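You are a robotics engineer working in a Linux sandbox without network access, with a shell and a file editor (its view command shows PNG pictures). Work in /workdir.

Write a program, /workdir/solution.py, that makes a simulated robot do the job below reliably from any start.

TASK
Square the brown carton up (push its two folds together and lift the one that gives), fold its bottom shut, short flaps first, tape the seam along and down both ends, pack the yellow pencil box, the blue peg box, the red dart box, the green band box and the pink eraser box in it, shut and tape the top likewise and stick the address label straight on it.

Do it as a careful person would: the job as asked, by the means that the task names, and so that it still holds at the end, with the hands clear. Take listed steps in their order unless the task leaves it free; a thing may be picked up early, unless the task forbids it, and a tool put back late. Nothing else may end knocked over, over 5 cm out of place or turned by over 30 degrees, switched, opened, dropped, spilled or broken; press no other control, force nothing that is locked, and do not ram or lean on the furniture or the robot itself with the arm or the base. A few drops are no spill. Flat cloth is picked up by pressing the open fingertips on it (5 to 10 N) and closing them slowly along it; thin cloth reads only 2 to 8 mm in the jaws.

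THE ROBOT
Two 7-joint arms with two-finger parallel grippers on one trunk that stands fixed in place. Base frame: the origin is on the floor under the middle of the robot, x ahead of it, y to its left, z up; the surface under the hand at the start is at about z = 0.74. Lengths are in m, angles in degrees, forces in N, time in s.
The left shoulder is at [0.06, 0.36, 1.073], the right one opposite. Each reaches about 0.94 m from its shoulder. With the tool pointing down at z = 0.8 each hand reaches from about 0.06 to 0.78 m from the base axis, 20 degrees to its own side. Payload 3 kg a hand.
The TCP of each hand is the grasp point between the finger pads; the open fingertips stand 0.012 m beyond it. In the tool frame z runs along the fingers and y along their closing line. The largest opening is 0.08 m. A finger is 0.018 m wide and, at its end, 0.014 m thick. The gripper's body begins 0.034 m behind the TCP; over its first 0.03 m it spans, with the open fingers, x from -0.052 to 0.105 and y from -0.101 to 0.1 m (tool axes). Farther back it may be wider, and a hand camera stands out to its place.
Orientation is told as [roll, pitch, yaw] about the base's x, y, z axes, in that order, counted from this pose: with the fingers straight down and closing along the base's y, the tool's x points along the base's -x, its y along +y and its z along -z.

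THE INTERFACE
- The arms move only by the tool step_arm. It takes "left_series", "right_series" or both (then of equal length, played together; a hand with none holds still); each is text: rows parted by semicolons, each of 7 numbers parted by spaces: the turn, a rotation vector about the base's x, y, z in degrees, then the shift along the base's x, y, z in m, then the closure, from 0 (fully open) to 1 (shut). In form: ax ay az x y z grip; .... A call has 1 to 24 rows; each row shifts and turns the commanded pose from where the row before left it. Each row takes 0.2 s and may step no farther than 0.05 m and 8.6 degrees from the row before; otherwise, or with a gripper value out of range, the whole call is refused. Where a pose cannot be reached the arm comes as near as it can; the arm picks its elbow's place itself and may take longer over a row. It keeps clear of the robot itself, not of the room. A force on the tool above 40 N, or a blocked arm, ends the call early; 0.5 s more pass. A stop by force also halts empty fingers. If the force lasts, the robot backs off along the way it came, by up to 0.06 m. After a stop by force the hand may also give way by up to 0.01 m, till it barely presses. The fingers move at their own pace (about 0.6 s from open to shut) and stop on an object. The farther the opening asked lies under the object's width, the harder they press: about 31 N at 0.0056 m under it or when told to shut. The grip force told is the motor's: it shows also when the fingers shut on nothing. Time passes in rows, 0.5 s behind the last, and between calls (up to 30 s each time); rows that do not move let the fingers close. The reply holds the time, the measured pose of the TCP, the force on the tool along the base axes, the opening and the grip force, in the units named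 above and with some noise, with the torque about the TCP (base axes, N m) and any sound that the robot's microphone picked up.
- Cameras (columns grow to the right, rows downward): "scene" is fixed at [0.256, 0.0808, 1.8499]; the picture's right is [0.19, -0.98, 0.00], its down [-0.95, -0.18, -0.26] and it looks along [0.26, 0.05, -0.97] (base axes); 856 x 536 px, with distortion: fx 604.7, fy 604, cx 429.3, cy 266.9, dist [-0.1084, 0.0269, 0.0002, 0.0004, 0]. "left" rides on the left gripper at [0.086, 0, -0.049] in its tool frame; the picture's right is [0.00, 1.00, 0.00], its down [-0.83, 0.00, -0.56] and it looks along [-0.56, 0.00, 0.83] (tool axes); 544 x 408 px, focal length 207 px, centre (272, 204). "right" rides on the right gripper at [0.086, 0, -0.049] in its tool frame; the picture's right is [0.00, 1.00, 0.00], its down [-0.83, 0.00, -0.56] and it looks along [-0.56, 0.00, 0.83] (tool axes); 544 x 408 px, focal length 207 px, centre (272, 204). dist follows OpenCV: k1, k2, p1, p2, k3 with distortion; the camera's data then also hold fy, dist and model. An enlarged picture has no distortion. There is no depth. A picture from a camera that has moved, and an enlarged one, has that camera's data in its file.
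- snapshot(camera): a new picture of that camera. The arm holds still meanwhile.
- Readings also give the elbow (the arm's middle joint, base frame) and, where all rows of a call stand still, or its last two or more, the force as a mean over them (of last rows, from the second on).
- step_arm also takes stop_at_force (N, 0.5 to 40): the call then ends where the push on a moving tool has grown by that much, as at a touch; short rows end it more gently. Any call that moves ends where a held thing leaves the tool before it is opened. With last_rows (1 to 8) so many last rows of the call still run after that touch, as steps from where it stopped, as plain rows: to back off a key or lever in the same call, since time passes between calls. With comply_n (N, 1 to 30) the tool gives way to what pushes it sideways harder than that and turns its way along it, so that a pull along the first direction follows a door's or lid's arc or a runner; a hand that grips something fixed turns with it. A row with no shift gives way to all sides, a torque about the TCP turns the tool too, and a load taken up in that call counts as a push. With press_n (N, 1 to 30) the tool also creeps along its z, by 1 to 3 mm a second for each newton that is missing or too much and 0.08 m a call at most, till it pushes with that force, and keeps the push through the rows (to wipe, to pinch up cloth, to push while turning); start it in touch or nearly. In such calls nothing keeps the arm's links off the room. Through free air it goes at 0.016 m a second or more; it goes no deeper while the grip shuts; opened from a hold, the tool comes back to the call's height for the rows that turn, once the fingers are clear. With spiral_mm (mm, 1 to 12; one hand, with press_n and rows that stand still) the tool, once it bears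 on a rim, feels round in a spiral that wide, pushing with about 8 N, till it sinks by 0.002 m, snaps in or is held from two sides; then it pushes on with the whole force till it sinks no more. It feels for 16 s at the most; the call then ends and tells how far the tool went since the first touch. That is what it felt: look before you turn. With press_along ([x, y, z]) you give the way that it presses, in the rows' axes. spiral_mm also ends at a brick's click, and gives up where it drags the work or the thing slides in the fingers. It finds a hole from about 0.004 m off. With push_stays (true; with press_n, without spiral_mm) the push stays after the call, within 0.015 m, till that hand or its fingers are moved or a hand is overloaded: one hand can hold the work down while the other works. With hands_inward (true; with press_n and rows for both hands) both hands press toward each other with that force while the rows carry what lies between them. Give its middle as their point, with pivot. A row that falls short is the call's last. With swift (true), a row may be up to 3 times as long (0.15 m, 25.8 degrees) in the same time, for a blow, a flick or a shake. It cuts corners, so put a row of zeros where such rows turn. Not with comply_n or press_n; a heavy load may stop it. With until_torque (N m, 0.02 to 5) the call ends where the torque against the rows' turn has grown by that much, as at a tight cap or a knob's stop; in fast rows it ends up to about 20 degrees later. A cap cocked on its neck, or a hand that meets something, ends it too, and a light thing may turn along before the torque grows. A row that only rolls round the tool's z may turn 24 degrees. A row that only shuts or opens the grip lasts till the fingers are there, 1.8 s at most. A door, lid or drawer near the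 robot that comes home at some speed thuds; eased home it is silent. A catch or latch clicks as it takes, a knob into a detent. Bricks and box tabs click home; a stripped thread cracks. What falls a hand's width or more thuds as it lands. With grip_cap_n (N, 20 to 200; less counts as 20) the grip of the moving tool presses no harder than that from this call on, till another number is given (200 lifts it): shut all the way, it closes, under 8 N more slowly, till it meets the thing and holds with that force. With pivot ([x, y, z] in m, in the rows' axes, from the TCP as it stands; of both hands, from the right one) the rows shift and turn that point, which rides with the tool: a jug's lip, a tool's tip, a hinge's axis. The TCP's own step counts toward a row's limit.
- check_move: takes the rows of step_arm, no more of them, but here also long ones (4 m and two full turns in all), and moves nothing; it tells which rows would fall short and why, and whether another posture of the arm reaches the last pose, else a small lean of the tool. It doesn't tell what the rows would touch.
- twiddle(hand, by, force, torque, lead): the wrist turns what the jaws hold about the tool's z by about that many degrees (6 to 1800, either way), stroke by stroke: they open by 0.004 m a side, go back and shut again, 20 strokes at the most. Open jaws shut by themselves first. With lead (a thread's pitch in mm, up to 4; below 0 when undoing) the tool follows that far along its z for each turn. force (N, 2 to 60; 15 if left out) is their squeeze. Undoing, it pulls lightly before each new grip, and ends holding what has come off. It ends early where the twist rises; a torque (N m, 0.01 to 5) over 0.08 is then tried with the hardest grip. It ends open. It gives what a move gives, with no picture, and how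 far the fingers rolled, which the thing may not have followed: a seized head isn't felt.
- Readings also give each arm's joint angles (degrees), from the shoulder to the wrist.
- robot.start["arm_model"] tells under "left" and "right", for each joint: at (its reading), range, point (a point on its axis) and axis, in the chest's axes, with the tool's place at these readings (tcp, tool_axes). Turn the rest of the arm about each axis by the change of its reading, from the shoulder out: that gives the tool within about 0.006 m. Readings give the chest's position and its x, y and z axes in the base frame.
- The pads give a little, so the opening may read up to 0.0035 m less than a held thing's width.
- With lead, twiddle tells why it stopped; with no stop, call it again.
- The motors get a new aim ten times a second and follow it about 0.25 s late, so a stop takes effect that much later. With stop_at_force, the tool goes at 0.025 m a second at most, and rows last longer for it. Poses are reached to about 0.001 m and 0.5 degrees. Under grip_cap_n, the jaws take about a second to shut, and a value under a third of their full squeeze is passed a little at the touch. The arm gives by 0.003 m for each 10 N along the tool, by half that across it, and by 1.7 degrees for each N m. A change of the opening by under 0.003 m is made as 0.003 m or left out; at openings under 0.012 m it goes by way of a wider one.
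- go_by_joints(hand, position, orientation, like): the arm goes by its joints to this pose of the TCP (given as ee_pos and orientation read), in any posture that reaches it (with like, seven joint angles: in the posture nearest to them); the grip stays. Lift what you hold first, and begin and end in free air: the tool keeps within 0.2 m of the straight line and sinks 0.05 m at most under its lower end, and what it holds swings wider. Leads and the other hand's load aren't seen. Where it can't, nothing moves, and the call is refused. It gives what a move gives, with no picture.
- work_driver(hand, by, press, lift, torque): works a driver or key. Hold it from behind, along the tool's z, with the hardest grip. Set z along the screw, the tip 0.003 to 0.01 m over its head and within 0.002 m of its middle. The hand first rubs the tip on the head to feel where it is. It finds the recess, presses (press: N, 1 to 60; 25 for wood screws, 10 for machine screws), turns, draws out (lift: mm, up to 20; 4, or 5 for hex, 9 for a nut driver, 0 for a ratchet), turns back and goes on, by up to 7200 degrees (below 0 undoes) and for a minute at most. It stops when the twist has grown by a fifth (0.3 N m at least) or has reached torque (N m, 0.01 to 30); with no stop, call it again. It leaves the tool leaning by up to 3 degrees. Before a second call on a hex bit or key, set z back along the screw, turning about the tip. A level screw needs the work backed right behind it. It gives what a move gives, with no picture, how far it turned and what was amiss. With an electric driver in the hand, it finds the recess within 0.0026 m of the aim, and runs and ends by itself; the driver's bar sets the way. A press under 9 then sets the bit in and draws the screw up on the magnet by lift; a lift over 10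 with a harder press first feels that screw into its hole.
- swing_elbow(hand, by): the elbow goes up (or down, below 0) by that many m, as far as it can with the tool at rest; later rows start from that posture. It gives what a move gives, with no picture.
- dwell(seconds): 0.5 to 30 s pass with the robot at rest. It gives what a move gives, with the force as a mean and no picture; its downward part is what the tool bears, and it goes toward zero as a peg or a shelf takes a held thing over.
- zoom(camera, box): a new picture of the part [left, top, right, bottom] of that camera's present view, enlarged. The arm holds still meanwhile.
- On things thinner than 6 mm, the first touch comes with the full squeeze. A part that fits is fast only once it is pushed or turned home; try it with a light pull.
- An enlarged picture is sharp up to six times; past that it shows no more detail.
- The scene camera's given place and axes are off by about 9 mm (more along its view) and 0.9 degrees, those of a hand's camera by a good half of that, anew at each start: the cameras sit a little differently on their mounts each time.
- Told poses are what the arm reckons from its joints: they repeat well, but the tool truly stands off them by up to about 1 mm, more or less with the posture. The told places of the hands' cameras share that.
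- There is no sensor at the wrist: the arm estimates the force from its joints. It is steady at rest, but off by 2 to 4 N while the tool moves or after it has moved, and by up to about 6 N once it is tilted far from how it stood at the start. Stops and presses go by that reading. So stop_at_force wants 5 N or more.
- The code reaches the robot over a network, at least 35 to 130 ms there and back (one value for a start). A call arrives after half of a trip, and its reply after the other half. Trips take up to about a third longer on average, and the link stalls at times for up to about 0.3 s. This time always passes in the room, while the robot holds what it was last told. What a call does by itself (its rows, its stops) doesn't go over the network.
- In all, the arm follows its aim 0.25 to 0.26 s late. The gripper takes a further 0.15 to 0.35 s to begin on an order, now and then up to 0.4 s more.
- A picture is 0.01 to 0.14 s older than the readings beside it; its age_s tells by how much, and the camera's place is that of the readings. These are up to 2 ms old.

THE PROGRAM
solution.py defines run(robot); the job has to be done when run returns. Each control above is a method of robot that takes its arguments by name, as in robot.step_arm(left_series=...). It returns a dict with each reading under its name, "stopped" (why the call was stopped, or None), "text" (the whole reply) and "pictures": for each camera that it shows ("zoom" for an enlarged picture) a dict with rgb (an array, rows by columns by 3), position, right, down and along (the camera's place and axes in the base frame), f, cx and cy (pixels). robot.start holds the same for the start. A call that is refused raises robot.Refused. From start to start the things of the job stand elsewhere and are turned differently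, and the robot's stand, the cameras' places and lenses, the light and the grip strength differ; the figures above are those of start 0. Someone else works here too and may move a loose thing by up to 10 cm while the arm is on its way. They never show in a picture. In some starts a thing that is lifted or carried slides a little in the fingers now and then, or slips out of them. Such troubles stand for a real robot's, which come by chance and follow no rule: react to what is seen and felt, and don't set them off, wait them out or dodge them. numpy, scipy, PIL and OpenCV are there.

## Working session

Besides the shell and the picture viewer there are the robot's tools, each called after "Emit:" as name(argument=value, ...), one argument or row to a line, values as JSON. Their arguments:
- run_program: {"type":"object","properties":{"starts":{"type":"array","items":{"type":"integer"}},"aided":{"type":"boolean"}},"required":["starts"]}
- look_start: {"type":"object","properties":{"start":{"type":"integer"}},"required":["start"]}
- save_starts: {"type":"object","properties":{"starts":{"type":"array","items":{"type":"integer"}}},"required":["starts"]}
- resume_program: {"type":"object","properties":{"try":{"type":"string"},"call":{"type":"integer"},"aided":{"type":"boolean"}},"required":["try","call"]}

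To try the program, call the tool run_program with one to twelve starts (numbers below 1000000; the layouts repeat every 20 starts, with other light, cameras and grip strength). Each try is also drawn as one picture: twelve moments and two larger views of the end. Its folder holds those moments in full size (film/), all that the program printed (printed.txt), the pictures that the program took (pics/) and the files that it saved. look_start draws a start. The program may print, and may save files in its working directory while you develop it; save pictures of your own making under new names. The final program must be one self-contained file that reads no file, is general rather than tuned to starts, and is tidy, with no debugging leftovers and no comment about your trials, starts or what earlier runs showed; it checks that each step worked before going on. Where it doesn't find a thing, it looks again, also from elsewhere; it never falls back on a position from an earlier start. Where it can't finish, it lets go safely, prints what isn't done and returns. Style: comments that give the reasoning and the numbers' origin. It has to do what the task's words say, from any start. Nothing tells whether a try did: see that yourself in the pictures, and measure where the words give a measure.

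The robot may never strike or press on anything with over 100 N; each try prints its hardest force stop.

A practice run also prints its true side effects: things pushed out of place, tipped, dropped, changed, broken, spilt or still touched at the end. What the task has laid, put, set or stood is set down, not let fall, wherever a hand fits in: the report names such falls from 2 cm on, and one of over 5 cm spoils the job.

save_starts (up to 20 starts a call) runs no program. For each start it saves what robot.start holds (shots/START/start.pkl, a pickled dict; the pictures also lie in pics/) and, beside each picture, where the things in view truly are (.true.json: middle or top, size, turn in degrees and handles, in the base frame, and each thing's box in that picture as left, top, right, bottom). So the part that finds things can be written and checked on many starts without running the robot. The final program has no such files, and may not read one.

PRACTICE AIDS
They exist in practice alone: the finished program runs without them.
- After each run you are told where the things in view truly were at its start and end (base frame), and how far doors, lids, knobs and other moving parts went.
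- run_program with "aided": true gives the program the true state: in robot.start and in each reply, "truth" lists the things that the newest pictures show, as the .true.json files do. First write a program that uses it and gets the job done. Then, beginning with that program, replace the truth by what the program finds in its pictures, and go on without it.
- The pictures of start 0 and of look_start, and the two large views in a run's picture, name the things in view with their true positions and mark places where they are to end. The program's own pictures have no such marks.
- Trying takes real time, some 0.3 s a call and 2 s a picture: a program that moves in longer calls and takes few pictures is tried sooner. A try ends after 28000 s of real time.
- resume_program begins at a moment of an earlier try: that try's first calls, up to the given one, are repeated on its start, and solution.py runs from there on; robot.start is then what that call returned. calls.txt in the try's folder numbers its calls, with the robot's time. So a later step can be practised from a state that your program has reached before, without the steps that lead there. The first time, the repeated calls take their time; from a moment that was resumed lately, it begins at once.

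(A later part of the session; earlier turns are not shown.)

View /workdir/pics/m1.png

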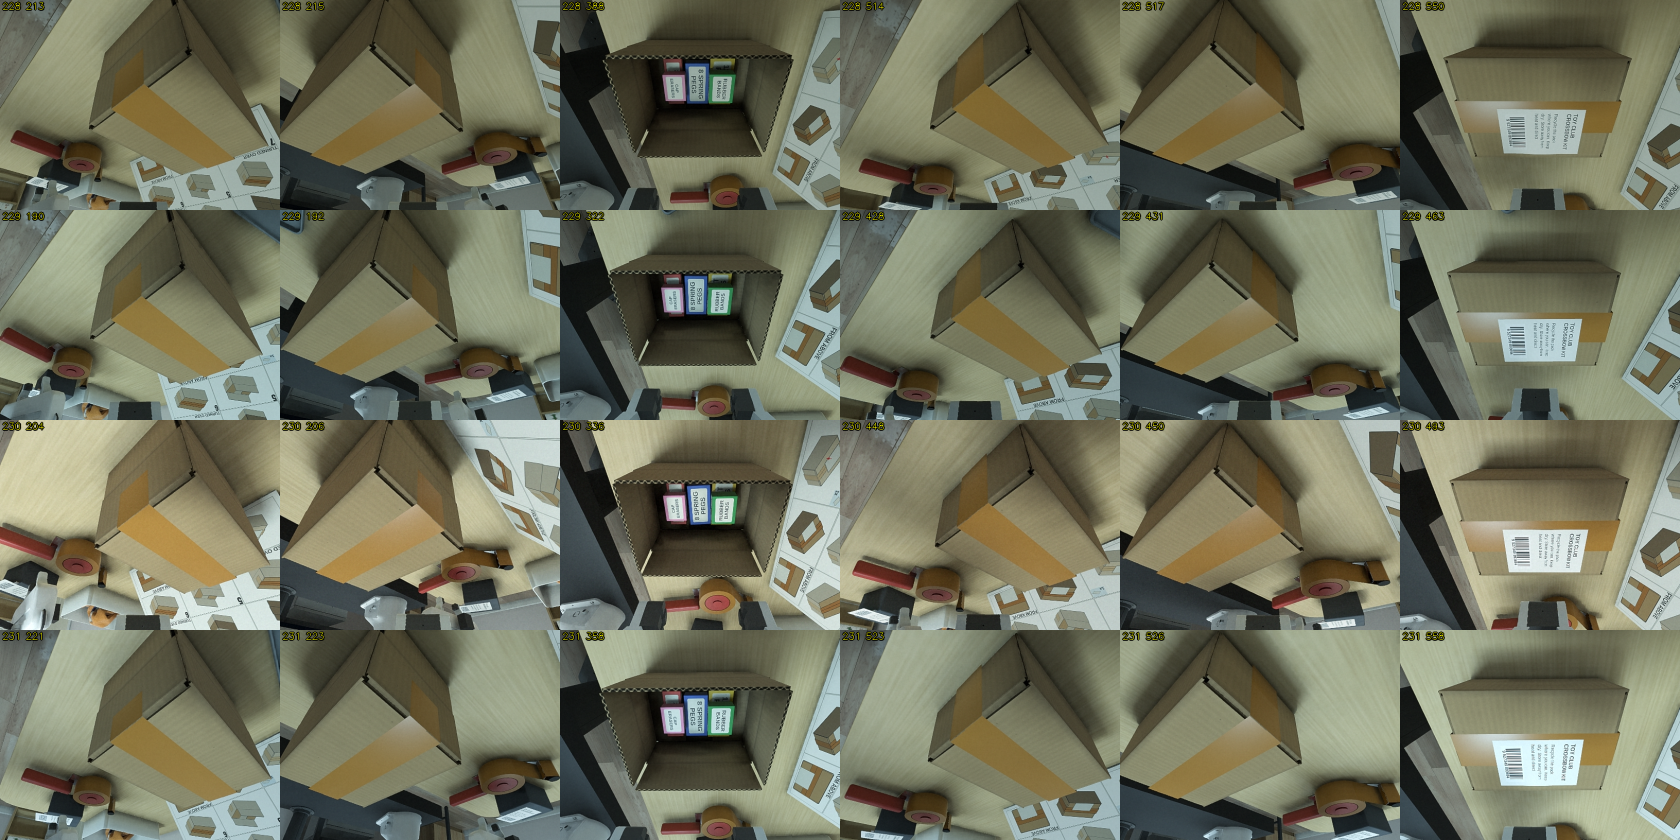

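View /workdir/pics/m2.png

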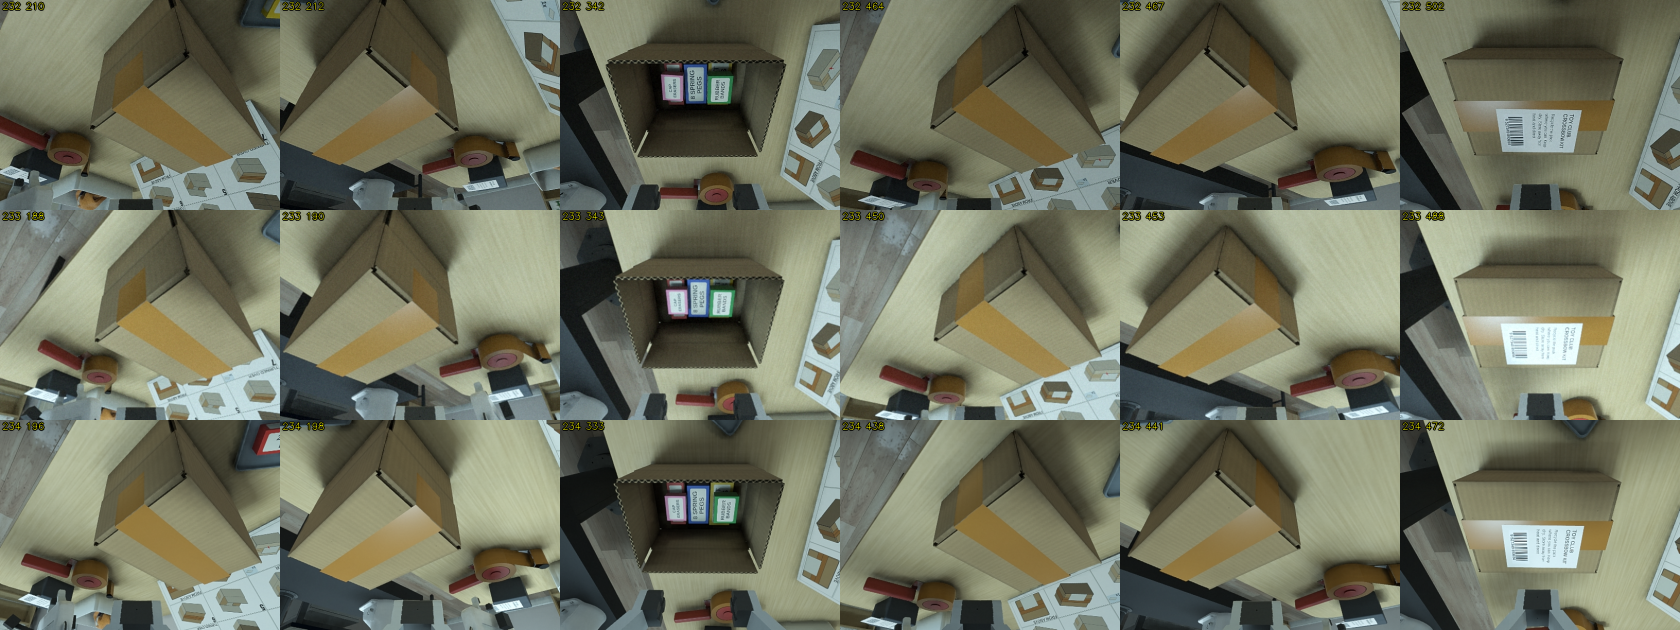

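View /workdir/pics/m3.png

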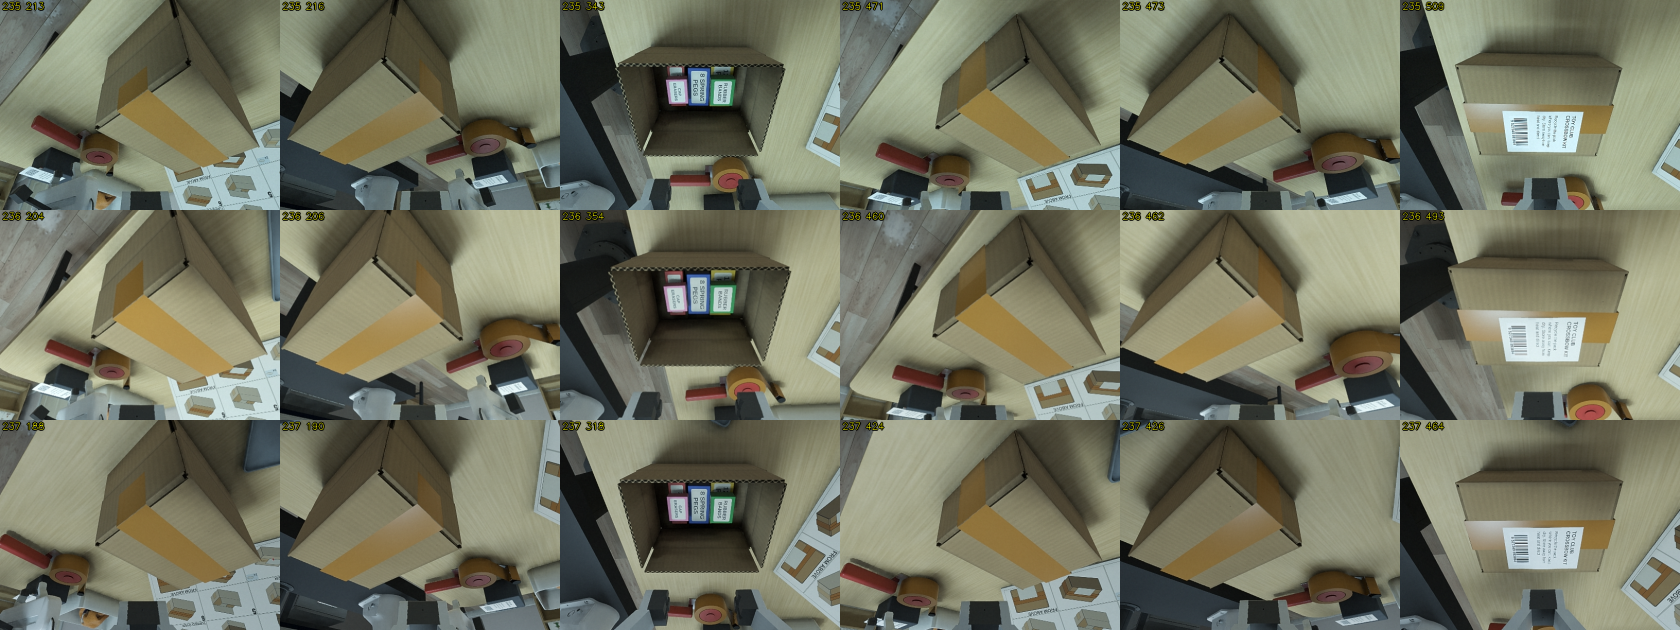

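Emit:
run_program(
  starts=[238,239,240,241,242,243,244,245,246,247],
)

```text
start 238: the program ran to its end; ended at 853 s after 466 calls; force stops 1, the hardest at 40 N; side effects: none; picture: runs/142_start238/film.png
truly, at the start (base frame, m): brown carton middle [0.463, -0.007, 0.742], turned -121.0 degrees; yellow pencil box middle [0.343, 0.403, 0.754], turned 8.0 degrees; brown carton inside top [0.429, 0.013, 0.813], turned -121.0 degrees; blue peg box middle [0.352, 0.318, 0.76], turned 8.0 degrees; red dart box middle [0.366, 0.235, 0.755], turned 8.0 degrees; green band box middle [0.456, 0.383, 0.761], turned 8.0 degrees; pink eraser box middle [0.469, 0.283, 0.757], turned 8.0 degrees; address label middle [0.469, -0.472, 0.815], turned -83.0 degrees; brown carton back wall middle [0.392, -0.127, 0.751], turned to 178.0 degrees (shut 90.0, open 0.0); brown carton back bottom flap middle [0.322, -0.085, 0.751], turned to 0.0 degrees (shut 90.0, open 0.0); brown carton left wall middle [0.479, 0.019, 0.748], turned to 2.0 degrees (shut 90.0, open 0.0); brown carton front bottom flap middle [0.393, 0.035, 0.742], turned to 0.0 degrees (shut 90.0, open 0.0); brown carton left bottom flap middle [0.412, 0.059, 0.748], turned to 0.0 degrees (shut 90.0, open 0.0); brown carton back top flap middle [0.462, -0.169, 0.751], turned to 0.0 degrees (shut 90.0, open 0.0); brown carton front top flap middle [0.533, -0.048, 0.742], turned to 0.0 degrees (shut 90.0, open 0.0); brown carton left top flap middle [0.545, -0.021, 0.748], turned to 0.0 degrees (shut 90.0, open 0.0)
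truly, at the end (base frame, m): brown carton middle [0.464, 0.124, 0.787], turned -1.0 degrees; pink eraser box middle [0.415, 0.053, 0.782], turned -91.0 degrees; address label middle [0.469, 0.028, 0.835], turned -91.0 degrees; label feeder middle [0.495, -0.468, 0.777], turned -83.0 degrees; red tape gun middle [0.469, -0.314, 0.769], turned 0.0 degrees; brown carton front top flap middle [0.463, 0.088, 0.833], turned to 90.0 degrees (shut 90.0, open 0.0); grey stock tray middle [0.401, 0.325, 0.746], turned 8.0 degrees; brown carton left top flap middle [0.397, 0.053, 0.829], turned to 89.7 degrees (shut 90.0, open 0.0); brown carton right top flap middle [0.529, 0.051, 0.829], turned to 89.7 degrees (shut 90.0, open 0.0); brown carton back top flap middle [0.462, 0.016, 0.833], turned to 90.0 degrees (shut 90.0, open 0.0); brown carton left wall middle [0.361, 0.054, 0.787], turned to 89.7 degrees (shut 90.0, open 0.0); brown carton front bottom flap middle [0.463, 0.088, 0.742], turned to 90.0 degrees (shut 90.0, open 0.0); brown carton right wall middle [0.565, 0.051, 0.787], turned to 89.7 degrees (shut 90.0, open 0.0); orange t-shirt middle [0.744, -0.544, 0.776], its own corners (two of the hem, then the upper outer ends) [[0.748, -0.623, 0.745], [0.74, -0.551, 0.745], [0.842, -0.495, 0.745], [0.667, -0.599, 0.745]], the middle of its top edge [0.767, -0.46, 0.749], 20% lying open; brown carton back wall middle [0.462, -0.02, 0.787], turned to 90.3 degrees (shut 90.0, open 0.0)
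truly, parts that move: brown carton back wall turns from 90 (shut) to 0 (open) degrees: 178 at the start, 45 to 178 on the way, 90.3 at the end; brown carton back bottom flap turns from 90 (shut) to 0 (open) degrees: 0 at the start, -1.5 to 90.1 on the way, 90 at the end; brown carton left wall turns from 90 (shut) to 0 (open) degrees: 2 at the start, 2 to 135 on the way, 89.7 at the end; brown carton front bottom flap turns from 90 (shut) to 0 (open) degrees: 0 at the start, -1.2 to 90.1 on the way, 90 at the end; brown carton left bottom flap turns from 90 (shut) to 0 (open) degrees: 0 at the start, 0 to 109.2 on the way, 89.7 at the end; brown carton back top flap turns from 90 (shut) to 0 (open) degrees: 0 at the start, 0 to 90.1 on the way, 90 at the end; brown carton front top flap turns from 90 (shut) to 0 (open) degrees: 0 at the start, -0.3 to 90.1 on the way, 90 at the end; brown carton left top flap turns from 90 (shut) to 0 (open) degrees: 0 at the start, 0 to 108.3 on the way, 89.7 at the end
Could not fold the bottom shut: the arm was stopped: stopped in row 4 (left hand): the force on the tool passed its limit at 40 N (the readings are from after the stop); the commanded pose is now the measured one
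Done: the carton is packed, taped and labelled.

start 239: the program ran to its end; ended at 852 s after 434 calls; force stops 0; side effects: none; picture: runs/142_start239/film.png
truly, at the start (base frame, m): brown carton middle [0.536, 0.148, 0.742], turned -73.0 degrees; yellow pencil box middle [0.64, 0.357, 0.754], turned 93.0 degrees; brown carton inside top [0.498, 0.136, 0.813], turned -73.0 degrees; blue peg box middle [0.725, 0.358, 0.76], turned 93.0 degrees; red dart box middle [0.81, 0.365, 0.755], turned 93.0 degrees; green band box middle [0.67, 0.468, 0.761], turned 93.0 degrees; pink eraser box middle [0.77, 0.472, 0.757], turned 93.0 degrees; address label middle [0.613, -0.371, 0.815], turned -88.0 degrees; brown carton back wall middle [0.577, 0.015, 0.751], turned to 178.0 degrees (shut 90.0, open 0.0); brown carton right wall middle [0.586, -0.014, 0.744], turned to 2.0 degrees (shut 90.0, open 0.0); brown carton back bottom flap middle [0.5, -0.01, 0.751], turned to 0.0 degrees (shut 90.0, open 0.0); brown carton right bottom flap middle [0.512, -0.037, 0.744], turned to -0.0 degrees (shut 90.0, open 0.0); brown carton back top flap middle [0.655, 0.039, 0.751], turned to 0.0 degrees (shut 90.0, open 0.0); brown carton right top flap middle [0.66, 0.009, 0.744], turned to -0.0 degrees (shut 90.0, open 0.0); brown carton left bottom flap middle [0.453, 0.154, 0.748], turned to 0.0 degrees (shut 90.0, open 0.0); brown carton left wall middle [0.527, 0.177, 0.748], turned to 2.0 degrees (shut 90.0, open 0.0)
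truly, at the end (base frame, m): brown carton middle [0.517, 0.123, 0.787], turned -1.0 degrees; pink eraser box middle [0.458, 0.049, 0.782], turned 87.0 degrees; address label middle [0.52, 0.031, 0.835], turned -90.0 degrees; brown carton front top flap middle [0.517, 0.088, 0.833], turned to 90.0 degrees (shut 90.0, open 0.0); label feeder middle [0.639, -0.371, 0.777], turned -88.0 degrees; brown carton left top flap middle [0.45, 0.053, 0.829], turned to 89.7 degrees (shut 90.0, open 0.0); brown carton right top flap middle [0.582, 0.05, 0.829], turned to 89.7 degrees (shut 90.0, open 0.0); brown carton back top flap middle [0.516, 0.015, 0.833], turned to 89.9 degrees (shut 90.0, open 0.0); brown carton left wall middle [0.414, 0.053, 0.787], turned to 89.8 degrees (shut 90.0, open 0.0); red tape gun middle [0.574, -0.22, 0.769], turned -4.0 degrees; brown carton right wall middle [0.618, 0.05, 0.787], turned to 89.8 degrees (shut 90.0, open 0.0); grey stock tray middle [0.723, 0.408, 0.746], turned 93.0 degrees
truly, parts that move: brown carton back wall turns from 90 (shut) to 0 (open) degrees: 178 at the start, 45 to 178 on the way, 90.2 at the end; brown carton right wall turns from 90 (shut) to 0 (open) degrees: 2 at the start, 2 to 135 on the way, 89.8 at the end; brown carton back bottom flap turns from 90 (shut) to 0 (open) degrees: 0 at the start, -1.5 to 90 on the way, 90 at the end; brown carton right bottom flap turns from 90 (shut) to 0 (open) degrees: -0 at the start, -0 to 107.7 on the way, 89.7 at the end; brown carton back top flap turns from 90 (shut) to 0 (open) degrees: 0 at the start, 0 to 90.1 on the way, 89.9 at the end; brown carton right top flap turns from 90 (shut) to 0 (open) degrees: -0 at the start, -0 to 109.2 on the way, 89.7 at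 the end; brown carton left bottom flap turns from 90 (shut) to 0 (open) degrees: 0 at the start, 0 to 108.8 on the way, 89.7 at the end; brown carton left wall turns from 90 (shut) to 0 (open) degrees: 2 at the start, 2 to 135 on the way, 89.8 at the end
Done: the carton is packed, taped and labelled.

start 240: the program ran to its end; ended at 844 s after 438 calls; force stops 0; side effects: none; picture: runs/142_start240/film.png
truly, at the start (base frame, m): yellow pencil box middle [0.42, 0.548, 0.754], turned 28.0 degrees; brown carton inside top [0.459, 0.199, 0.813], turned -113.0 degrees; blue peg box middle [0.457, 0.472, 0.76], turned 28.0 degrees; red dart box middle [0.5, 0.398, 0.755], turned 28.0 degrees; green band box middle [0.532, 0.569, 0.761], turned 28.0 degrees; pink eraser box middle [0.58, 0.481, 0.757], turned 28.0 degrees; address label middle [0.494, -0.353, 0.815], turned -66.0 degrees; brown carton back top flap middle [0.517, 0.023, 0.751], turned to 0.0 degrees (shut 90.0, open 0.0); red tape gun middle [0.492, -0.157, 0.769], turned -6.0 degrees; brown carton back wall middle [0.442, 0.055, 0.751], turned to 178.0 degrees (shut 90.0, open 0.0); brown carton front top flap middle [0.571, 0.152, 0.742], turned to 0.0 degrees (shut 90.0, open 0.0); brown carton left top flap middle [0.579, 0.182, 0.748], turned to 0.0 degrees (shut 90.0, open 0.0); brown carton left wall middle [0.507, 0.212, 0.748], turned to 2.0 degrees (shut 90.0, open 0.0); brown carton back bottom flap middle [0.367, 0.086, 0.751], turned to 0.0 degrees (shut 90.0, open 0.0); grey stock tray middle [0.501, 0.495, 0.746], turned 28.0 degrees; brown carton front bottom flap middle [0.421, 0.215, 0.742], turned to 0.0 degrees (shut 90.0, open 0.0)
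truly, at the end (base frame, m): brown carton middle [0.475, 0.121, 0.787], turned -3.0 degrees; pink eraser box middle [0.423, 0.053, 0.782], turned -92.0 degrees; address label middle [0.472, 0.018, 0.835], turned -93.0 degrees; label feeder middle [0.518, -0.342, 0.777], turned -66.0 degrees; brown carton front top flap middle [0.473, 0.085, 0.833], turned to 90.0 degrees (shut 90.0, open 0.0); brown carton left top flap middle [0.406, 0.052, 0.829], turned to 89.7 degrees (shut 90.0, open 0.0); brown carton right top flap middle [0.538, 0.046, 0.829], turned to 89.7 degrees (shut 90.0, open 0.0); grey stock tray middle [0.501, 0.495, 0.746], turned 28.0 degrees; brown carton back top flap middle [0.47, 0.013, 0.833], turned to 89.9 degrees (shut 90.0, open 0.0); brown carton left wall middle [0.37, 0.054, 0.787], turned to 89.7 degrees (shut 90.0, open 0.0); red tape gun middle [0.496, -0.151, 0.769], turned -7.0 degrees; brown carton right wall middle [0.574, 0.044, 0.787], turned to 89.7 degrees (shut 90.0, open 0.0)
truly, parts that move: brown carton back top flap turns from 90 (shut) to 0 (open) degrees: 0 at the start, -0.4 to 90.2 on the way, 89.9 at the end; brown carton back wall turns from 90 (shut) to 0 (open) degrees: 178 at the start, 45 to 178 on the way, 90.3 at the end; brown carton front top flap turns from 90 (shut) to 0 (open) degrees: 0 at the start, -0.1 to 90.2 on the way, 90 at the end; brown carton left top flap turns from 90 (shut) to 0 (open) degrees: 0 at the start, 0 to 109 on the way, 89.7 at the end; brown carton left wall turns from 90 (shut) to 0 (open) degrees: 2 at the start, 2 to 135 on the way, 89.7 at the end; brown carton back bottom flap turns from 90 (shut) to 0 (open) degrees: 0 at the start, -1 to 90.1 on the way, 90 at the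 end; brown carton front bottom flap turns from 90 (shut) to 0 (open) degrees: 0 at the start, -1.3 to 90.1 on the way, 90 at the end; brown carton left bottom flap turns from 90 (shut) to 0 (open) degrees: 0 at the start, 0 to 109.3 on the way, 89.7 at the end
Done: the carton is packed, taped and labelled.

start 241: the program ran to its end; ended at 850 s after 435 calls; force stops 0; side effects: none; picture: runs/142_start241/film.png
truly, at the start (base frame, m): brown carton middle [0.462, 0.053, 0.742], turned -68.0 degrees; yellow pencil box middle [0.511, 0.321, 0.754], turned 99.0 degrees; brown carton inside top [0.426, 0.038, 0.813], turned -68.0 degrees; blue peg box middle [0.596, 0.331, 0.76], turned 99.0 degrees; red dart box middle [0.679, 0.347, 0.755], turned 99.0 degrees; green band box middle [0.529, 0.434, 0.761], turned 99.0 degrees; pink eraser box middle [0.628, 0.449, 0.757], turned 99.0 degrees; address label middle [0.473, -0.536, 0.815], turned -75.0 degrees; brown carton back wall middle [0.515, -0.077, 0.751], turned to 178.0 degrees (shut 90.0, open 0.0); brown carton right wall middle [0.527, -0.105, 0.744], turned to 2.0 degrees (shut 90.0, open 0.0); grey stock tray middle [0.588, 0.38, 0.746], turned 99.0 degrees; brown carton back bottom flap middle [0.44, -0.107, 0.751], turned to 0.0 degrees (shut 90.0, open 0.0); brown carton back top flap middle [0.59, -0.046, 0.751], turned to 0.0 degrees (shut 90.0, open 0.0); brown carton right bottom flap middle [0.455, -0.134, 0.744], turned to -0.0 degrees (shut 90.0, open 0.0); brown carton right top flap middle [0.598, -0.075, 0.744], turned to -0.0 degrees (shut 90.0, open 0.0); carton leaflet middle [0.763, -0.091, 0.873], turned -84.0 degrees
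truly, at the end (base frame, m): brown carton middle [0.436, 0.123, 0.787], turned -1.0 degrees; pink eraser box middle [0.388, 0.05, 0.782], turned -91.0 degrees; address label middle [0.441, 0.03, 0.835], turned -91.0 degrees; label feeder middle [0.498, -0.53, 0.777], turned -75.0 degrees; red tape gun middle [0.459, -0.299, 0.769], turned 3.0 degrees; brown carton front top flap middle [0.436, 0.088, 0.833], turned to 90.0 degrees (shut 90.0, open 0.0); grey stock tray middle [0.588, 0.38, 0.746], turned 99.0 degrees; brown carton right top flap middle [0.502, 0.051, 0.829], turned to 89.7 degrees (shut 90.0, open 0.0); brown carton left top flap middle [0.37, 0.052, 0.829], turned to 89.7 degrees (shut 90.0, open 0.0); brown carton back top flap middle [0.436, 0.015, 0.833], turned to 90.0 degrees (shut 90.0, open 0.0); brown carton right wall middle [0.538, 0.05, 0.787], turned to 89.7 degrees (shut 90.0, open 0.0); brown carton left wall middle [0.334, 0.052, 0.787], turned to 89.7 degrees (shut 90.0, open 0.0); orange t-shirt middle [0.744, -0.544, 0.776], its own corners (two of the hem, then the upper outer ends) [[0.749, -0.623, 0.745], [0.74, -0.551, 0.745], [0.842, -0.494, 0.745], [0.667, -0.599, 0.745]], the middle of its top edge [0.767, -0.46, 0.749], 20% lying open; brown carton back wall middle [0.435, -0.02, 0.787], turned to 90.3 degrees (shut 90.0, open 0.0)
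truly, parts that move: brown carton back wall turns from 90 (shut) to 0 (open) degrees: 178 at the start, 45 to 178 on the way, 90.3 at the end; brown carton right wall turns from 90 (shut) to 0 (open) degrees: 2 at the start, 2 to 135 on the way, 89.7 at the end; brown carton back bottom flap turns from 90 (shut) to 0 (open) degrees: 0 at the start, -0.3 to 90.1 on the way, 90 at the end; brown carton back top flap turns from 90 (shut) to 0 (open) degrees: 0 at the start, -0.8 to 90.2 on the way, 90 at the end; brown carton right bottom flap turns from 90 (shut) to 0 (open) degrees: -0 at the start, -0 to 107.5 on the way, 89.7 at the end; brown carton right top flap turns from 90 (shut) to 0 (open) degrees: -0 at the start, -0 to 108.6 on the way, 89.7 at the end; brown carton front bottom flap turns from 90 (shut) to 0 (open) degrees: 0 at the start, -1.3 to 90.1 on the way, 90 at the end; brown carton left bottom flap turns from 90 (shut) to 0 (open) degrees: 0 at the start, 0 to 108.7 on the way, 89.7 at the end
Done: the carton is packed, taped and labelled.

start 242: the program ran to its end; ended at 820 s after 437 calls; force stops 0; side effects: none; picture: runs/142_start242/film.png
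truly, at the start (base frame, m): brown carton middle [0.567, 0.186, 0.742], turned -102.0 degrees; yellow pencil box middle [0.821, 0.501, 0.754], turned -101.0 degrees; brown carton inside top [0.528, 0.194, 0.813], turned -102.0 degrees; blue peg box middle [0.738, 0.52, 0.76], turned -101.0 degrees; red dart box middle [0.655, 0.534, 0.755], turned -101.0 degrees; green band box middle [0.766, 0.4, 0.761], turned -101.0 degrees; pink eraser box middle [0.668, 0.42, 0.757], turned -101.0 degrees; address label middle [0.625, -0.361, 0.815], turned -89.0 degrees; brown carton back bottom flap middle [0.459, 0.065, 0.751], turned to 0.0 degrees (shut 90.0, open 0.0); brown carton back wall middle [0.539, 0.049, 0.751], turned to 178.0 degrees (shut 90.0, open 0.0); brown carton right bottom flap middle [0.457, 0.035, 0.744], turned to -0.0 degrees (shut 90.0, open 0.0); brown carton right wall middle [0.533, 0.019, 0.744], turned to 2.0 degrees (shut 90.0, open 0.0); brown carton back top flap middle [0.619, 0.032, 0.751], turned to 0.0 degrees (shut 90.0, open 0.0); brown carton left bottom flap middle [0.497, 0.231, 0.748], turned to 0.0 degrees (shut 90.0, open 0.0); brown carton right top flap middle [0.609, 0.004, 0.744], turned to -0.0 degrees (shut 90.0, open 0.0); brown carton left wall middle [0.573, 0.215, 0.748], turned to 2.0 degrees (shut 90.0, open 0.0)
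truly, at the end (base frame, m): brown carton middle [0.524, 0.121, 0.787], turned -2.0 degrees; pink eraser box middle [0.474, 0.052, 0.782], turned -92.0 degrees; address label middle [0.526, 0.023, 0.836], turned -93.0 degrees; brown carton front top flap middle [0.523, 0.085, 0.833], turned to 89.9 degrees (shut 90.0, open 0.0); brown carton left top flap middle [0.455, 0.052, 0.829], turned to 89.7 degrees (shut 90.0, open 0.0); label feeder middle [0.651, -0.361, 0.777], turned -89.0 degrees; brown carton right top flap middle [0.588, 0.047, 0.829], turned to 89.7 degrees (shut 90.0, open 0.0); brown carton left wall middle [0.42, 0.053, 0.787], turned to 89.8 degrees (shut 90.0, open 0.0); brown carton back top flap middle [0.52, 0.013, 0.833], turned to 89.9 degrees (shut 90.0, open 0.0); brown carton front bottom flap middle [0.523, 0.085, 0.742], turned to 90.0 degrees (shut 90.0, open 0.0); brown carton right wall middle [0.623, 0.045, 0.787], turned to 89.8 degrees (shut 90.0, open 0.0); red tape gun middle [0.59, -0.153, 0.769], turned 3.0 degrees
truly, parts that move: brown carton back bottom flap turns from 90 (shut) to 0 (open) degrees: 0 at the start, -0.8 to 90 on the way, 90 at the end; brown carton back wall turns from 90 (shut) to 0 (open) degrees: 178 at the start, 45 to 178 on the way, 90.2 at the end; brown carton right bottom flap turns from 90 (shut) to 0 (open) degrees: -0 at the start, -0 to 107.4 on the way, 89.7 at the end; brown carton right wall turns from 90 (shut) to 0 (open) degrees: 2 at the start, 2 to 135 on the way, 89.8 at the end; brown carton back top flap turns from 90 (shut) to 0 (open) degrees: 0 at the start, -0.1 to 90 on the way, 89.9 at the end; brown carton left bottom flap turns from 90 (shut) to 0 (open) degrees: 0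 at the start, 0 to 109.1 on the way, 89.7 at the end; brown carton right top flap turns from 90 (shut) to 0 (open) degrees: -0 at the start, -0 to 108.7 on the way, 89.7 at the end; brown carton left wall turns from 90 (shut) to 0 (open) degrees: 2 at the start, 2 to 135 on the way, 89.8 at the end
Done: the carton is packed, taped and labelled.

start 243: the program ran to its end; ended at 867 s after 459 calls; force stops 0; side effects: none; picture: runs/142_start243/film.png
truly, at the start (base frame, m): brown carton middle [0.436, 0.139, 0.742], turned -99.0 degrees; yellow pencil box middle [0.618, 0.349, 0.754], turned -175.0 degrees; brown carton inside top [0.397, 0.145, 0.813], turned -99.0 degrees; blue peg box middle [0.613, 0.434, 0.76], turned -175.0 degrees; red dart box middle [0.602, 0.518, 0.755], turned -175.0 degrees; green band box middle [0.507, 0.374, 0.761], turned -175.0 degrees; pink eraser box middle [0.497, 0.473, 0.757], turned -175.0 degrees; address label middle [0.478, -0.431, 0.815], turned -89.0 degrees; carton leaflet middle [0.77, 0.037, 0.873], turned -82.0 degrees; brown carton back top flap middle [0.495, -0.011, 0.751], turned to 0.0 degrees (shut 90.0, open 0.0); brown carton front top flap middle [0.516, 0.127, 0.742], turned to 0.0 degrees (shut 90.0, open 0.0); brown carton left top flap middle [0.517, 0.157, 0.748], turned to 0.0 degrees (shut 90.0, open 0.0); brown carton back wall middle [0.415, 0.001, 0.751], turned to 178.0 degrees (shut 90.0, open 0.0); brown carton left wall middle [0.44, 0.169, 0.748], turned to 2.0 degrees (shut 90.0, open 0.0); brown carton left bottom flap middle [0.364, 0.181, 0.748], turned to 0.0 degrees (shut 90.0, open 0.0); grey stock tray middle [0.564, 0.429, 0.746], turned -175.0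 degrees
truly, at the end (base frame, m): brown carton middle [0.443, 0.122, 0.787], turned -2.0 degrees; pink eraser box middle [0.391, 0.051, 0.782], turned 85.0 degrees; address label middle [0.443, 0.025, 0.835], turned -92.0 degrees; label feeder middle [0.504, -0.43, 0.777], turned -89.0 degrees; brown carton front top flap middle [0.442, 0.086, 0.833], turned to 90.0 degrees (shut 90.0, open 0.0); red tape gun middle [0.426, -0.222, 0.769], turned -4.0 degrees; grey stock tray middle [0.564, 0.429, 0.746], turned -175.0 degrees; brown carton left top flap middle [0.375, 0.052, 0.829], turned to 89.7 degrees (shut 90.0, open 0.0); brown carton right top flap middle [0.507, 0.047, 0.829], turned to 89.7 degrees (shut 90.0, open 0.0); brown carton back top flap middle [0.44, 0.014, 0.833], turned to 90.0 degrees (shut 90.0, open 0.0); brown carton left wall middle [0.339, 0.053, 0.787], turned to 89.6 degrees (shut 90.0, open 0.0); brown carton right wall middle [0.543, 0.046, 0.787], turned to 89.6 degrees (shut 90.0, open 0.0); orange t-shirt middle [0.744, -0.444, 0.776], its own corners (two of the hem, then the upper outer ends) [[0.748, -0.523, 0.745], [0.74, -0.451, 0.745], [0.842, -0.395, 0.745], [0.667, -0.499, 0.745]], the middle of its top edge [0.767, -0.36, 0.749], 20% lying open; white washing tub middle [0.753, -0.447, 0.78], turned 0.0 degrees
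truly, parts that move: brown carton back top flap turns from 90 (shut) to 0 (open) degrees: 0 at the start, 0 to 90.1 on the way, 90 at the end; brown carton front top flap turns from 90 (shut) to 0 (open) degrees: 0 at the start, 0 to 90.1 on the way, 90 at the end; brown carton left top flap turns from 90 (shut) to 0 (open) degrees: 0 at the start, 0 to 109.1 on the way, 89.7 at the end; brown carton back wall turns from 90 (shut) to 0 (open) degrees: 178 at the start, 45 to 178 on the way, 90.4 at the end; brown carton left wall turns from 90 (shut) to 0 (open) degrees: 2 at the start, 2 to 135 on the way, 89.6 at the end; brown carton left bottom flap turns from 90 (shut) to 0 (open) degrees: 0 at the start, 0 to 109.3 on the way, 89.7 at the end; brown carton back bottom flap turns from 90 (shut) to 0 (open) degrees: 0 at the start, -1.5 to 90.1 on the way, 90 at the end; brown carton front bottom flap turns from 90 (shut) to 0 (open) degrees: 0 at the start, -1.2 to 90.1 on the way, 90 at the end
Done: the carton is packed, taped and labelled.

start 244: the program ran to its end; ended at 841 s after 453 calls; force stops 0; side effects: none; picture: runs/142_start244/film.png
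truly, at the start (base frame, m): brown carton middle [0.434, 0.097, 0.742], turned -90.0 degrees; yellow pencil box middle [0.47, 0.457, 0.754], turned 65.0 degrees; brown carton inside top [0.394, 0.097, 0.813], turned -90.0 degrees; blue peg box middle [0.546, 0.418, 0.76], turned 65.0 degrees; red dart box middle [0.624, 0.385, 0.755], turned 65.0 degrees; green band box middle [0.548, 0.541, 0.761], turned 65.0 degrees; pink eraser box middle [0.638, 0.499, 0.757], turned 65.0 degrees; carton leaflet middle [0.81, 0.031, 0.873], turned -83.0 degrees; grey stock tray middle [0.567, 0.464, 0.746], turned 65.0 degrees; brown carton front top flap middle [0.515, 0.097, 0.742], turned to 0.0 degrees (shut 90.0, open 0.0); brown carton back top flap middle [0.515, -0.043, 0.751], turned to 0.0 degrees (shut 90.0, open 0.0); brown carton left top flap middle [0.511, 0.127, 0.748], turned to 0.0 degrees (shut 90.0, open 0.0); brown carton back wall middle [0.434, -0.043, 0.751], turned to 178.0 degrees (shut 90.0, open 0.0); brown carton left wall middle [0.434, 0.127, 0.748], turned to 2.0 degrees (shut 90.0, open 0.0); red tape gun middle [0.502, -0.217, 0.769], turned -3.0 degrees; brown carton left bottom flap middle [0.357, 0.127, 0.748], turned to 0.0 degrees (shut 90.0, open 0.0)
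truly, at the end (base frame, m): brown carton middle [0.465, 0.123, 0.787], turned -1.0 degrees; pink eraser box middle [0.413, 0.051, 0.782], turned 88.0 degrees; address label middle [0.469, 0.029, 0.835], turned -89.0 degrees; label feeder middle [0.51, -0.424, 0.777], turned -61.0 degrees; brown carton front top flap middle [0.465, 0.087, 0.833], turned to 90.0 degrees (shut 90.0, open 0.0); brown carton left top flap middle [0.398, 0.052, 0.829], turned to 89.7 degrees (shut 90.0, open 0.0); brown carton right top flap middle [0.531, 0.05, 0.829], turned to 89.7 degrees (shut 90.0, open 0.0); red tape gun middle [0.505, -0.216, 0.769], turned -3.0 degrees; grey stock tray middle [0.567, 0.464, 0.746], turned 65.0 degrees; brown carton back top flap middle [0.464, 0.015, 0.833], turned to 89.9 degrees (shut 90.0, open 0.0); brown carton left wall middle [0.363, 0.052, 0.787], turned to 89.7 degrees (shut 90.0, open 0.0); brown carton right wall middle [0.566, 0.049, 0.787], turned to 89.7 degrees (shut 90.0, open 0.0)
truly, parts that move: brown carton front top flap turns from 90 (shut) to 0 (open) degrees: 0 at the start, 0 to 90 on the way, 90 at the end; brown carton back top flap turns from 90 (shut) to 0 (open) degrees: 0 at the start, -0.1 to 90.1 on the way, 89.9 at the end; brown carton left top flap turns from 90 (shut) to 0 (open) degrees: 0 at the start, 0 to 109.4 on the way, 89.7 at the end; brown carton back wall turns from 90 (shut) to 0 (open) degrees: 178 at the start, 45 to 178 on the way, 90.3 at the end; brown carton left wall turns from 90 (shut) to 0 (open) degrees: 2 at the start, 2 to 135 on the way, 89.7 at the end; brown carton left bottom flap turns from 90 (shut) to 0 (open) degrees: 0 at the start, 0 to 109.1 on the way, 89.7 at the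 end; brown carton back bottom flap turns from 90 (shut) to 0 (open) degrees: 0 at the start, -1.2 to 90.3 on the way, 90 at the end; brown carton right top flap turns from 90 (shut) to 0 (open) degrees: -0 at the start, -0 to 108.6 on the way, 89.7 at the end
Done: the carton is packed, taped and labelled.

start 245: the program ran to its end; ended at 874 s after 472 calls; force stops 0; side effects: none; picture: runs/142_start245/film.png
truly, at the start (base frame, m): brown carton middle [0.428, 0.02, 0.742], turned -90.0 degrees; yellow pencil box middle [0.495, 0.38, 0.754], turned 58.0 degrees; brown carton inside top [0.388, 0.02, 0.813], turned -90.0 degrees; blue peg box middle [0.565, 0.333, 0.76], turned 58.0 degrees; red dart box middle [0.639, 0.29, 0.755], turned 58.0 degrees; green band box middle [0.582, 0.454, 0.761], turned 58.0 degrees; pink eraser box middle [0.667, 0.401, 0.757], turned 58.0 degrees; address label middle [0.472, -0.485, 0.815], turned -90.0 degrees; carton leaflet middle [0.738, -0.055, 0.873], turned -90.0 degrees; brown carton back top flap middle [0.509, -0.12, 0.751], turned to 0.0 degrees (shut 90.0, open 0.0); brown carton right top flap middle [0.505, -0.15, 0.744], turned to -0.0 degrees (shut 90.0, open 0.0); grey stock tray middle [0.592, 0.375, 0.746], turned 58.0 degrees; red tape gun middle [0.454, -0.324, 0.769], turned 0.0 degrees; brown carton back wall middle [0.428, -0.12, 0.751], turned to 178.0 degrees (shut 90.0, open 0.0); brown carton right wall middle [0.428, -0.15, 0.744], turned to 2.0 degrees (shut 90.0, open 0.0); brown carton front top flap middle [0.509, 0.02, 0.742], turned to 0.0 degrees (shut 90.0, open 0.0)
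truly, at the end (base frame, m): brown carton middle [0.435, 0.122, 0.787], turned 0.0 degrees; pink eraser box middle [0.388, 0.047, 0.782], turned 90.0 degrees; address label middle [0.44, 0.027, 0.835], turned -90.0 degrees; label feeder middle [0.498, -0.485, 0.777], turned -90.0 degrees; red tape gun middle [0.455, -0.328, 0.769], turned 0.0 degrees; brown carton front top flap middle [0.435, 0.087, 0.833], turned to 90.1 degrees (shut 90.0, open 0.0); grey stock tray middle [0.592, 0.375, 0.746], turned 58.0 degrees; brown carton right top flap middle [0.502, 0.051, 0.829], turned to 89.8 degrees (shut 90.0, open 0.0); brown carton left top flap middle [0.37, 0.05, 0.829], turned to 89.8 degrees (shut 90.0, open 0.0); brown carton back top flap middle [0.436, 0.014, 0.833], turned to 90.1 degrees (shut 90.0, open 0.0); brown carton right wall middle [0.538, 0.051, 0.787], turned to 89.6 degrees (shut 90.0, open 0.0); brown carton front bottom flap middle [0.435, 0.087, 0.742], turned to 90.0 degrees (shut 90.0, open 0.0); brown carton left wall middle [0.334, 0.05, 0.787], turned to 89.6 degrees (shut 90.0, open 0.0); orange t-shirt middle [0.744, -0.544, 0.776], its own corners (two of the hem, then the upper outer ends) [[0.749, -0.623, 0.745], [0.74, -0.551, 0.745], [0.842, -0.494, 0.745], [0.667, -0.599, 0.745]], the middle of its top edge [0.767, -0.46, 0.749], 20% lying open
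truly, parts that move: brown carton back top flap turns from 90 (shut) to 0 (open) degrees: 0 at the start, -0.6 to 90.2 on the way, 90.1 at the end; brown carton right top flap turns from 90 (shut) to 0 (open) degrees: -0 at the start, -0 to 108.8 on the way, 89.8 at the end; brown carton back wall turns from 90 (shut) to 0 (open) degrees: 178 at the start, 45 to 178 on the way, 90.4 at the end; brown carton right wall turns from 90 (shut) to 0 (open) degrees: 2 at the start, 2 to 135 on the way, 89.6 at the end; brown carton front top flap turns from 90 (shut) to 0 (open) degrees: 0 at the start, -0.4 to 90.2 on the way, 90.1 at the end; brown carton back bottom flap turns from 90 (shut) to 0 (open) degrees: 0 at the start, -1 to 90.1 on the way, 90 at the end; brown carton right bottom flap turns from 90 (shut) to 0 (open) degrees: -0 at the start, -0 to 108.3 on the way, 89.7 at the end; brown carton front bottom flap turns from 90 (shut) to 0 (open) degrees: 0 at the start, -1.2 to 90.1 on the way, 90 at the end
Done: the carton is packed, taped and labelled.

start 246: the program ran to its end; ended at 878 s after 470 calls; force stops 0; side effects: none; picture: runs/142_start246/film.png
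truly, at the start (base frame, m): brown carton middle [0.529, -0.012, 0.742], turned -63.0 degrees; yellow pencil box middle [0.559, 0.437, 0.754], turned -2.0 degrees; brown carton inside top [0.493, -0.03, 0.813], turned -63.0 degrees; blue peg box middle [0.553, 0.352, 0.76], turned -2.0 degrees; red dart box middle [0.553, 0.267, 0.755], turned -2.0 degrees; green band box middle [0.667, 0.398, 0.761], turned -2.0 degrees; pink eraser box middle [0.663, 0.298, 0.757], turned -2.0 degrees; address label middle [0.553, -0.514, 0.815], turned -75.0 degrees; grey stock tray middle [0.603, 0.35, 0.746], turned -2.0 degrees; brown carton back bottom flap middle [0.519, -0.173, 0.751], turned to 0.0 degrees (shut 90.0, open 0.0); brown carton back wall middle [0.592, -0.137, 0.751], turned to 178.0 degrees (shut 90.0, open 0.0); brown carton front bottom flap middle [0.456, -0.049, 0.742], turned to 0.0 degrees (shut 90.0, open 0.0); red tape gun middle [0.558, -0.328, 0.769], turned 8.0 degrees; brown carton left bottom flap middle [0.446, -0.02, 0.748], turned to 0.0 degrees (shut 90.0, open 0.0); brown carton back top flap middle [0.665, -0.1, 0.751], turned to 0.0 degrees (shut 90.0, open 0.0); brown carton left wall middle [0.515, 0.015, 0.748], turned to 2.0 degrees (shut 90.0, open 0.0)
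truly, at the end (base frame, m): brown carton middle [0.521, 0.119, 0.787], turned -2.0 degrees; pink eraser box middle [0.474, 0.051, 0.782], turned -92.0 degrees; address label middle [0.524, 0.025, 0.835], turned -91.0 degrees; label feeder middle [0.578, -0.507, 0.777], turned -75.0 degrees; brown carton front top flap middle [0.52, 0.083, 0.833], turned to 89.9 degrees (shut 90.0, open 0.0); red tape gun middle [0.56, -0.333, 0.769], turned 9.0 degrees; brown carton left top flap middle [0.453, 0.049, 0.829], turned to 89.7 degrees (shut 90.0, open 0.0); grey stock tray middle [0.603, 0.35, 0.746], turned -2.0 degrees; brown carton right top flap middle [0.585, 0.045, 0.829], turned to 89.7 degrees (shut 90.0, open 0.0); brown carton left wall middle [0.417, 0.05, 0.787], turned to 89.7 degrees (shut 90.0, open 0.0); brown carton back top flap middle [0.518, 0.011, 0.833], turned to 89.8 degrees (shut 90.0, open 0.0); brown carton right wall middle [0.621, 0.043, 0.787], turned to 89.7 degrees (shut 90.0, open 0.0)
truly, parts that move: brown carton back bottom flap turns from 90 (shut) to 0 (open) degrees: 0 at the start, -1.5 to 90 on the way, 90 at the end; brown carton back wall turns from 90 (shut) to 0 (open) degrees: 178 at the start, 45 to 178 on the way, 90.3 at the end; brown carton front bottom flap turns from 90 (shut) to 0 (open) degrees: 0 at the start, -1.1 to 90 on the way, 90 at the end; brown carton left bottom flap turns from 90 (shut) to 0 (open) degrees: 0 at the start, 0 to 109.3 on the way, 89.7 at the end; brown carton back top flap turns from 90 (shut) to 0 (open) degrees: 0 at the start, -0.1 to 90.1 on the way, 89.8 at the end; brown carton left wall turns from 90 (shut) to 0 (open) degrees: 2 at the start, 2 to 135 on the way, 89.7 at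 the end; brown carton left top flap turns from 90 (shut) to 0 (open) degrees: 0 at the start, 0 to 108.3 on the way, 89.7 at the end; brown carton front top flap turns from 90 (shut) to 0 (open) degrees: 0 at the start, 0 to 90 on the way, 89.9 at the end
Done: the carton is packed, taped and labelled.

start 247: the program ran to its end; ended at 816 s after 433 calls; force stops 0; side effects: none; picture: runs/142_start247/film.png
truly, at the start (base frame, m): brown carton middle [0.45, 0.091, 0.742], turned -80.0 degrees; yellow pencil box middle [0.485, 0.352, 0.754], turned 102.0 degrees; brown carton inside top [0.411, 0.084, 0.813], turned -80.0 degrees; blue peg box middle [0.569, 0.367, 0.76], turned 102.0 degrees; red dart box middle [0.652, 0.388, 0.755], turned 102.0 degrees; green band box middle [0.497, 0.466, 0.761], turned 102.0 degrees; pink eraser box middle [0.594, 0.487, 0.757], turned 102.0 degrees; address label middle [0.543, -0.426, 0.815], turned -89.0 degrees; brown carton back top flap middle [0.554, -0.034, 0.751], turned to 0.0 degrees (shut 90.0, open 0.0); carton leaflet middle [0.808, 0.023, 0.873], turned -90.0 degrees; brown carton back wall middle [0.474, -0.047, 0.751], turned to 178.0 degrees (shut 90.0, open 0.0); brown carton front top flap middle [0.531, 0.104, 0.742], turned to 0.0 degrees (shut 90.0, open 0.0); brown carton left top flap middle [0.522, 0.133, 0.748], turned to 0.0 degrees (shut 90.0, open 0.0); brown carton back bottom flap middle [0.394, -0.061, 0.751], turned to 0.0 degrees (shut 90.0, open 0.0); brown carton left wall middle [0.445, 0.121, 0.748], turned to 2.0 degrees (shut 90.0, open 0.0); red tape gun middle [0.474, -0.252, 0.769], turned 1.0 degrees
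truly, at the end (base frame, m): brown carton middle [0.467, 0.121, 0.787], turned -1.0 degrees; pink eraser box middle [0.417, 0.05, 0.782], turned -92.0 degrees; address label middle [0.47, 0.026, 0.835], turned -91.0 degrees; label feeder middle [0.569, -0.426, 0.777], turned -89.0 degrees; brown carton front top flap middle [0.466, 0.086, 0.833], turned to 90.0 degrees (shut 90.0, open 0.0); red tape gun middle [0.475, -0.251, 0.769], turned 2.0 degrees; grey stock tray middle [0.559, 0.416, 0.746], turned 102.0 degrees; brown carton left top flap middle [0.4, 0.051, 0.829], turned to 89.7 degrees (shut 90.0, open 0.0); brown carton right top flap middle [0.532, 0.048, 0.829], turned to 89.7 degrees (shut 90.0, open 0.0); brown carton back top flap middle [0.465, 0.013, 0.833], turned to 89.9 degrees (shut 90.0, open 0.0); brown carton left wall middle [0.364, 0.052, 0.787], turned to 89.7 degrees (shut 90.0, open 0.0); brown carton right wall middle [0.568, 0.047, 0.787], turned to 89.7 degrees (shut 90.0, open 0.0)
truly, parts that move: brown carton back top flap turns from 90 (shut) to 0 (open) degrees: 0 at the start, -0.1 to 90.1 on the way, 89.9 at the end; brown carton back wall turns from 90 (shut) to 0 (open) degrees: 178 at the start, 45 to 178 on the way, 90.3 at the end; brown carton front top flap turns from 90 (shut) to 0 (open) degrees: 0 at the start, -0.1 to 90.1 on the way, 90 at the end; brown carton left top flap turns from 90 (shut) to 0 (open) degrees: 0 at the start, 0 to 108.9 on the way, 89.7 at the end; brown carton back bottom flap turns from 90 (shut) to 0 (open) degrees: 0 at the start, -1.4 to 90.1 on the way, 90 at the end; brown carton left wall turns from 90 (shut) to 0 (open) degrees: 2 at the start, 2 to 135 on the way, 89.7 at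 the end; brown carton front bottom flap turns from 90 (shut) to 0 (open) degrees: 0 at the start, -1.2 to 90.1 on the way, 90 at the end; brown carton left bottom flap turns from 90 (shut) to 0 (open) degrees: 0 at the start, 0 to 109.6 on the way, 89.7 at the end
Done: the carton is packed, taped and labelled.
```

```bash
cd /workdir; python3 dev/proof.py 142 0 4 && cp pics/m.png pics/m1.png; python3 dev/proof.py 142 4 7 && cp pics/m.png pics/m2.png; python3 dev/proof.py 142 7 10 && cp pics/m.png pics/m3.png; sed -n 40,135p runs/142_start238/calls.txt | tr '\n' ';'; ls runs/142_start238/pics | grep png | awk -F_ '$1>=60 && $1<=170' | tr '\n' ' '
```

```text
40 94.5 s step_arm;41 95.9 s step_arm;42 98.3 s go_by_joints;43 99.3 s go_by_joints;44 101.6 s go_by_joints;45 101.7 s zoom;46 115.0 s go_by_joints;47 116.5 s go_by_joints;48 118.2 s step_arm;49 119.4 s step_arm;50 120.4 s dwell;51 124.1 s step_arm;52 125.3 s step_arm;53 126.3 s dwell;54 127.3 s step_arm;55 129.8 s go_by_joints;56 129.9 s zoom;57 137.0 s go_by_joints;58 138.3 s step_arm;59 142.4 s step_arm;60 144.6 s step_arm;61 145.7 s go_by_joints;62 145.8 s zoom;63 150.5 s go_by_joints;64 151.2 s step_arm;65 152.5 s step_arm;66 153.7 s step_arm;67 154.7 s dwell;68 156.5 s step_arm;69 157.6 s dwell;70 159.5 s step_arm;71 162.1 s go_by_joints;72 164.8 s go_by_joints;73 164.9 s zoom;74 170.1 s go_by_joints;75 171.4 s step_arm;76 175.6 s step_arm;77 177.7 s step_arm;78 178.9 s go_by_joints;79 179.0 s zoom;80 183.6 s go_by_joints;81 184.8 s step_arm;82 186.4 s step_arm;83 187.9 s step_arm;84 189.0 s dwell;85 192.6 s go_by_joints;86 193.3 s step_arm;87 195.5 s step_arm;88 197.1 s step_arm;89 199.2 s step_arm;90 201.8 s dwell;91 203.7 s step_arm;92 205.1 s step_arm;93 206.3 s go_by_joints;94 206.4 s zoom;95 215.1 s go_by_joints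;96 216.6 s step_arm;97 220.1 s step_arm;98 222.7 s dwell;99 224.2 s step_arm;100 225.2 s step_arm;101 228.3 s go_by_joints;102 228.4 s zoom;103 234.2 s go_by_joints;104 235.9 s step_arm;105 238.7 s step_arm;106 240.1 s go_by_joints;107 240.2 s zoom;108 245.3 s go_by_joints;109 245.4 s zoom;110 247.3 s go_by_joints;111 249.1 s step_arm;112 249.1 s snapshot;113 250.1 s step_arm;114 251.4 s step_arm;115 252.5 s dwell;116 253.8 s step_arm;117 255.0 s step_arm;118 256.0 s dwell;119 257.1 s step_arm;120 258.7 s go_by_joints;121 258.8 s zoom;122 260.5 s go_by_joints;123 261.7 s step_arm;124 261.7 s snapshot;125 263.3 s step_arm;126 265.0 s step_arm;127 266.0 s dwell;128 266.1 s snapshot;129 269.6 s step_arm;130 273.1 s go_by_joints;131 274.0 s go_by_joints;132 274.1 s snapshot;133 275.7 s step_arm;134 276.7 s dwell;135 278.3 s step_arm;069_zoom.png 077_zoom.png 090_zoom.png 097_zoom.png 115_zoom.png 125_zoom.png 130_zoom.png 133_zoom.png 136_right.png 146_zoom.png 149_right.png 153_right.png 158_right.png 
```

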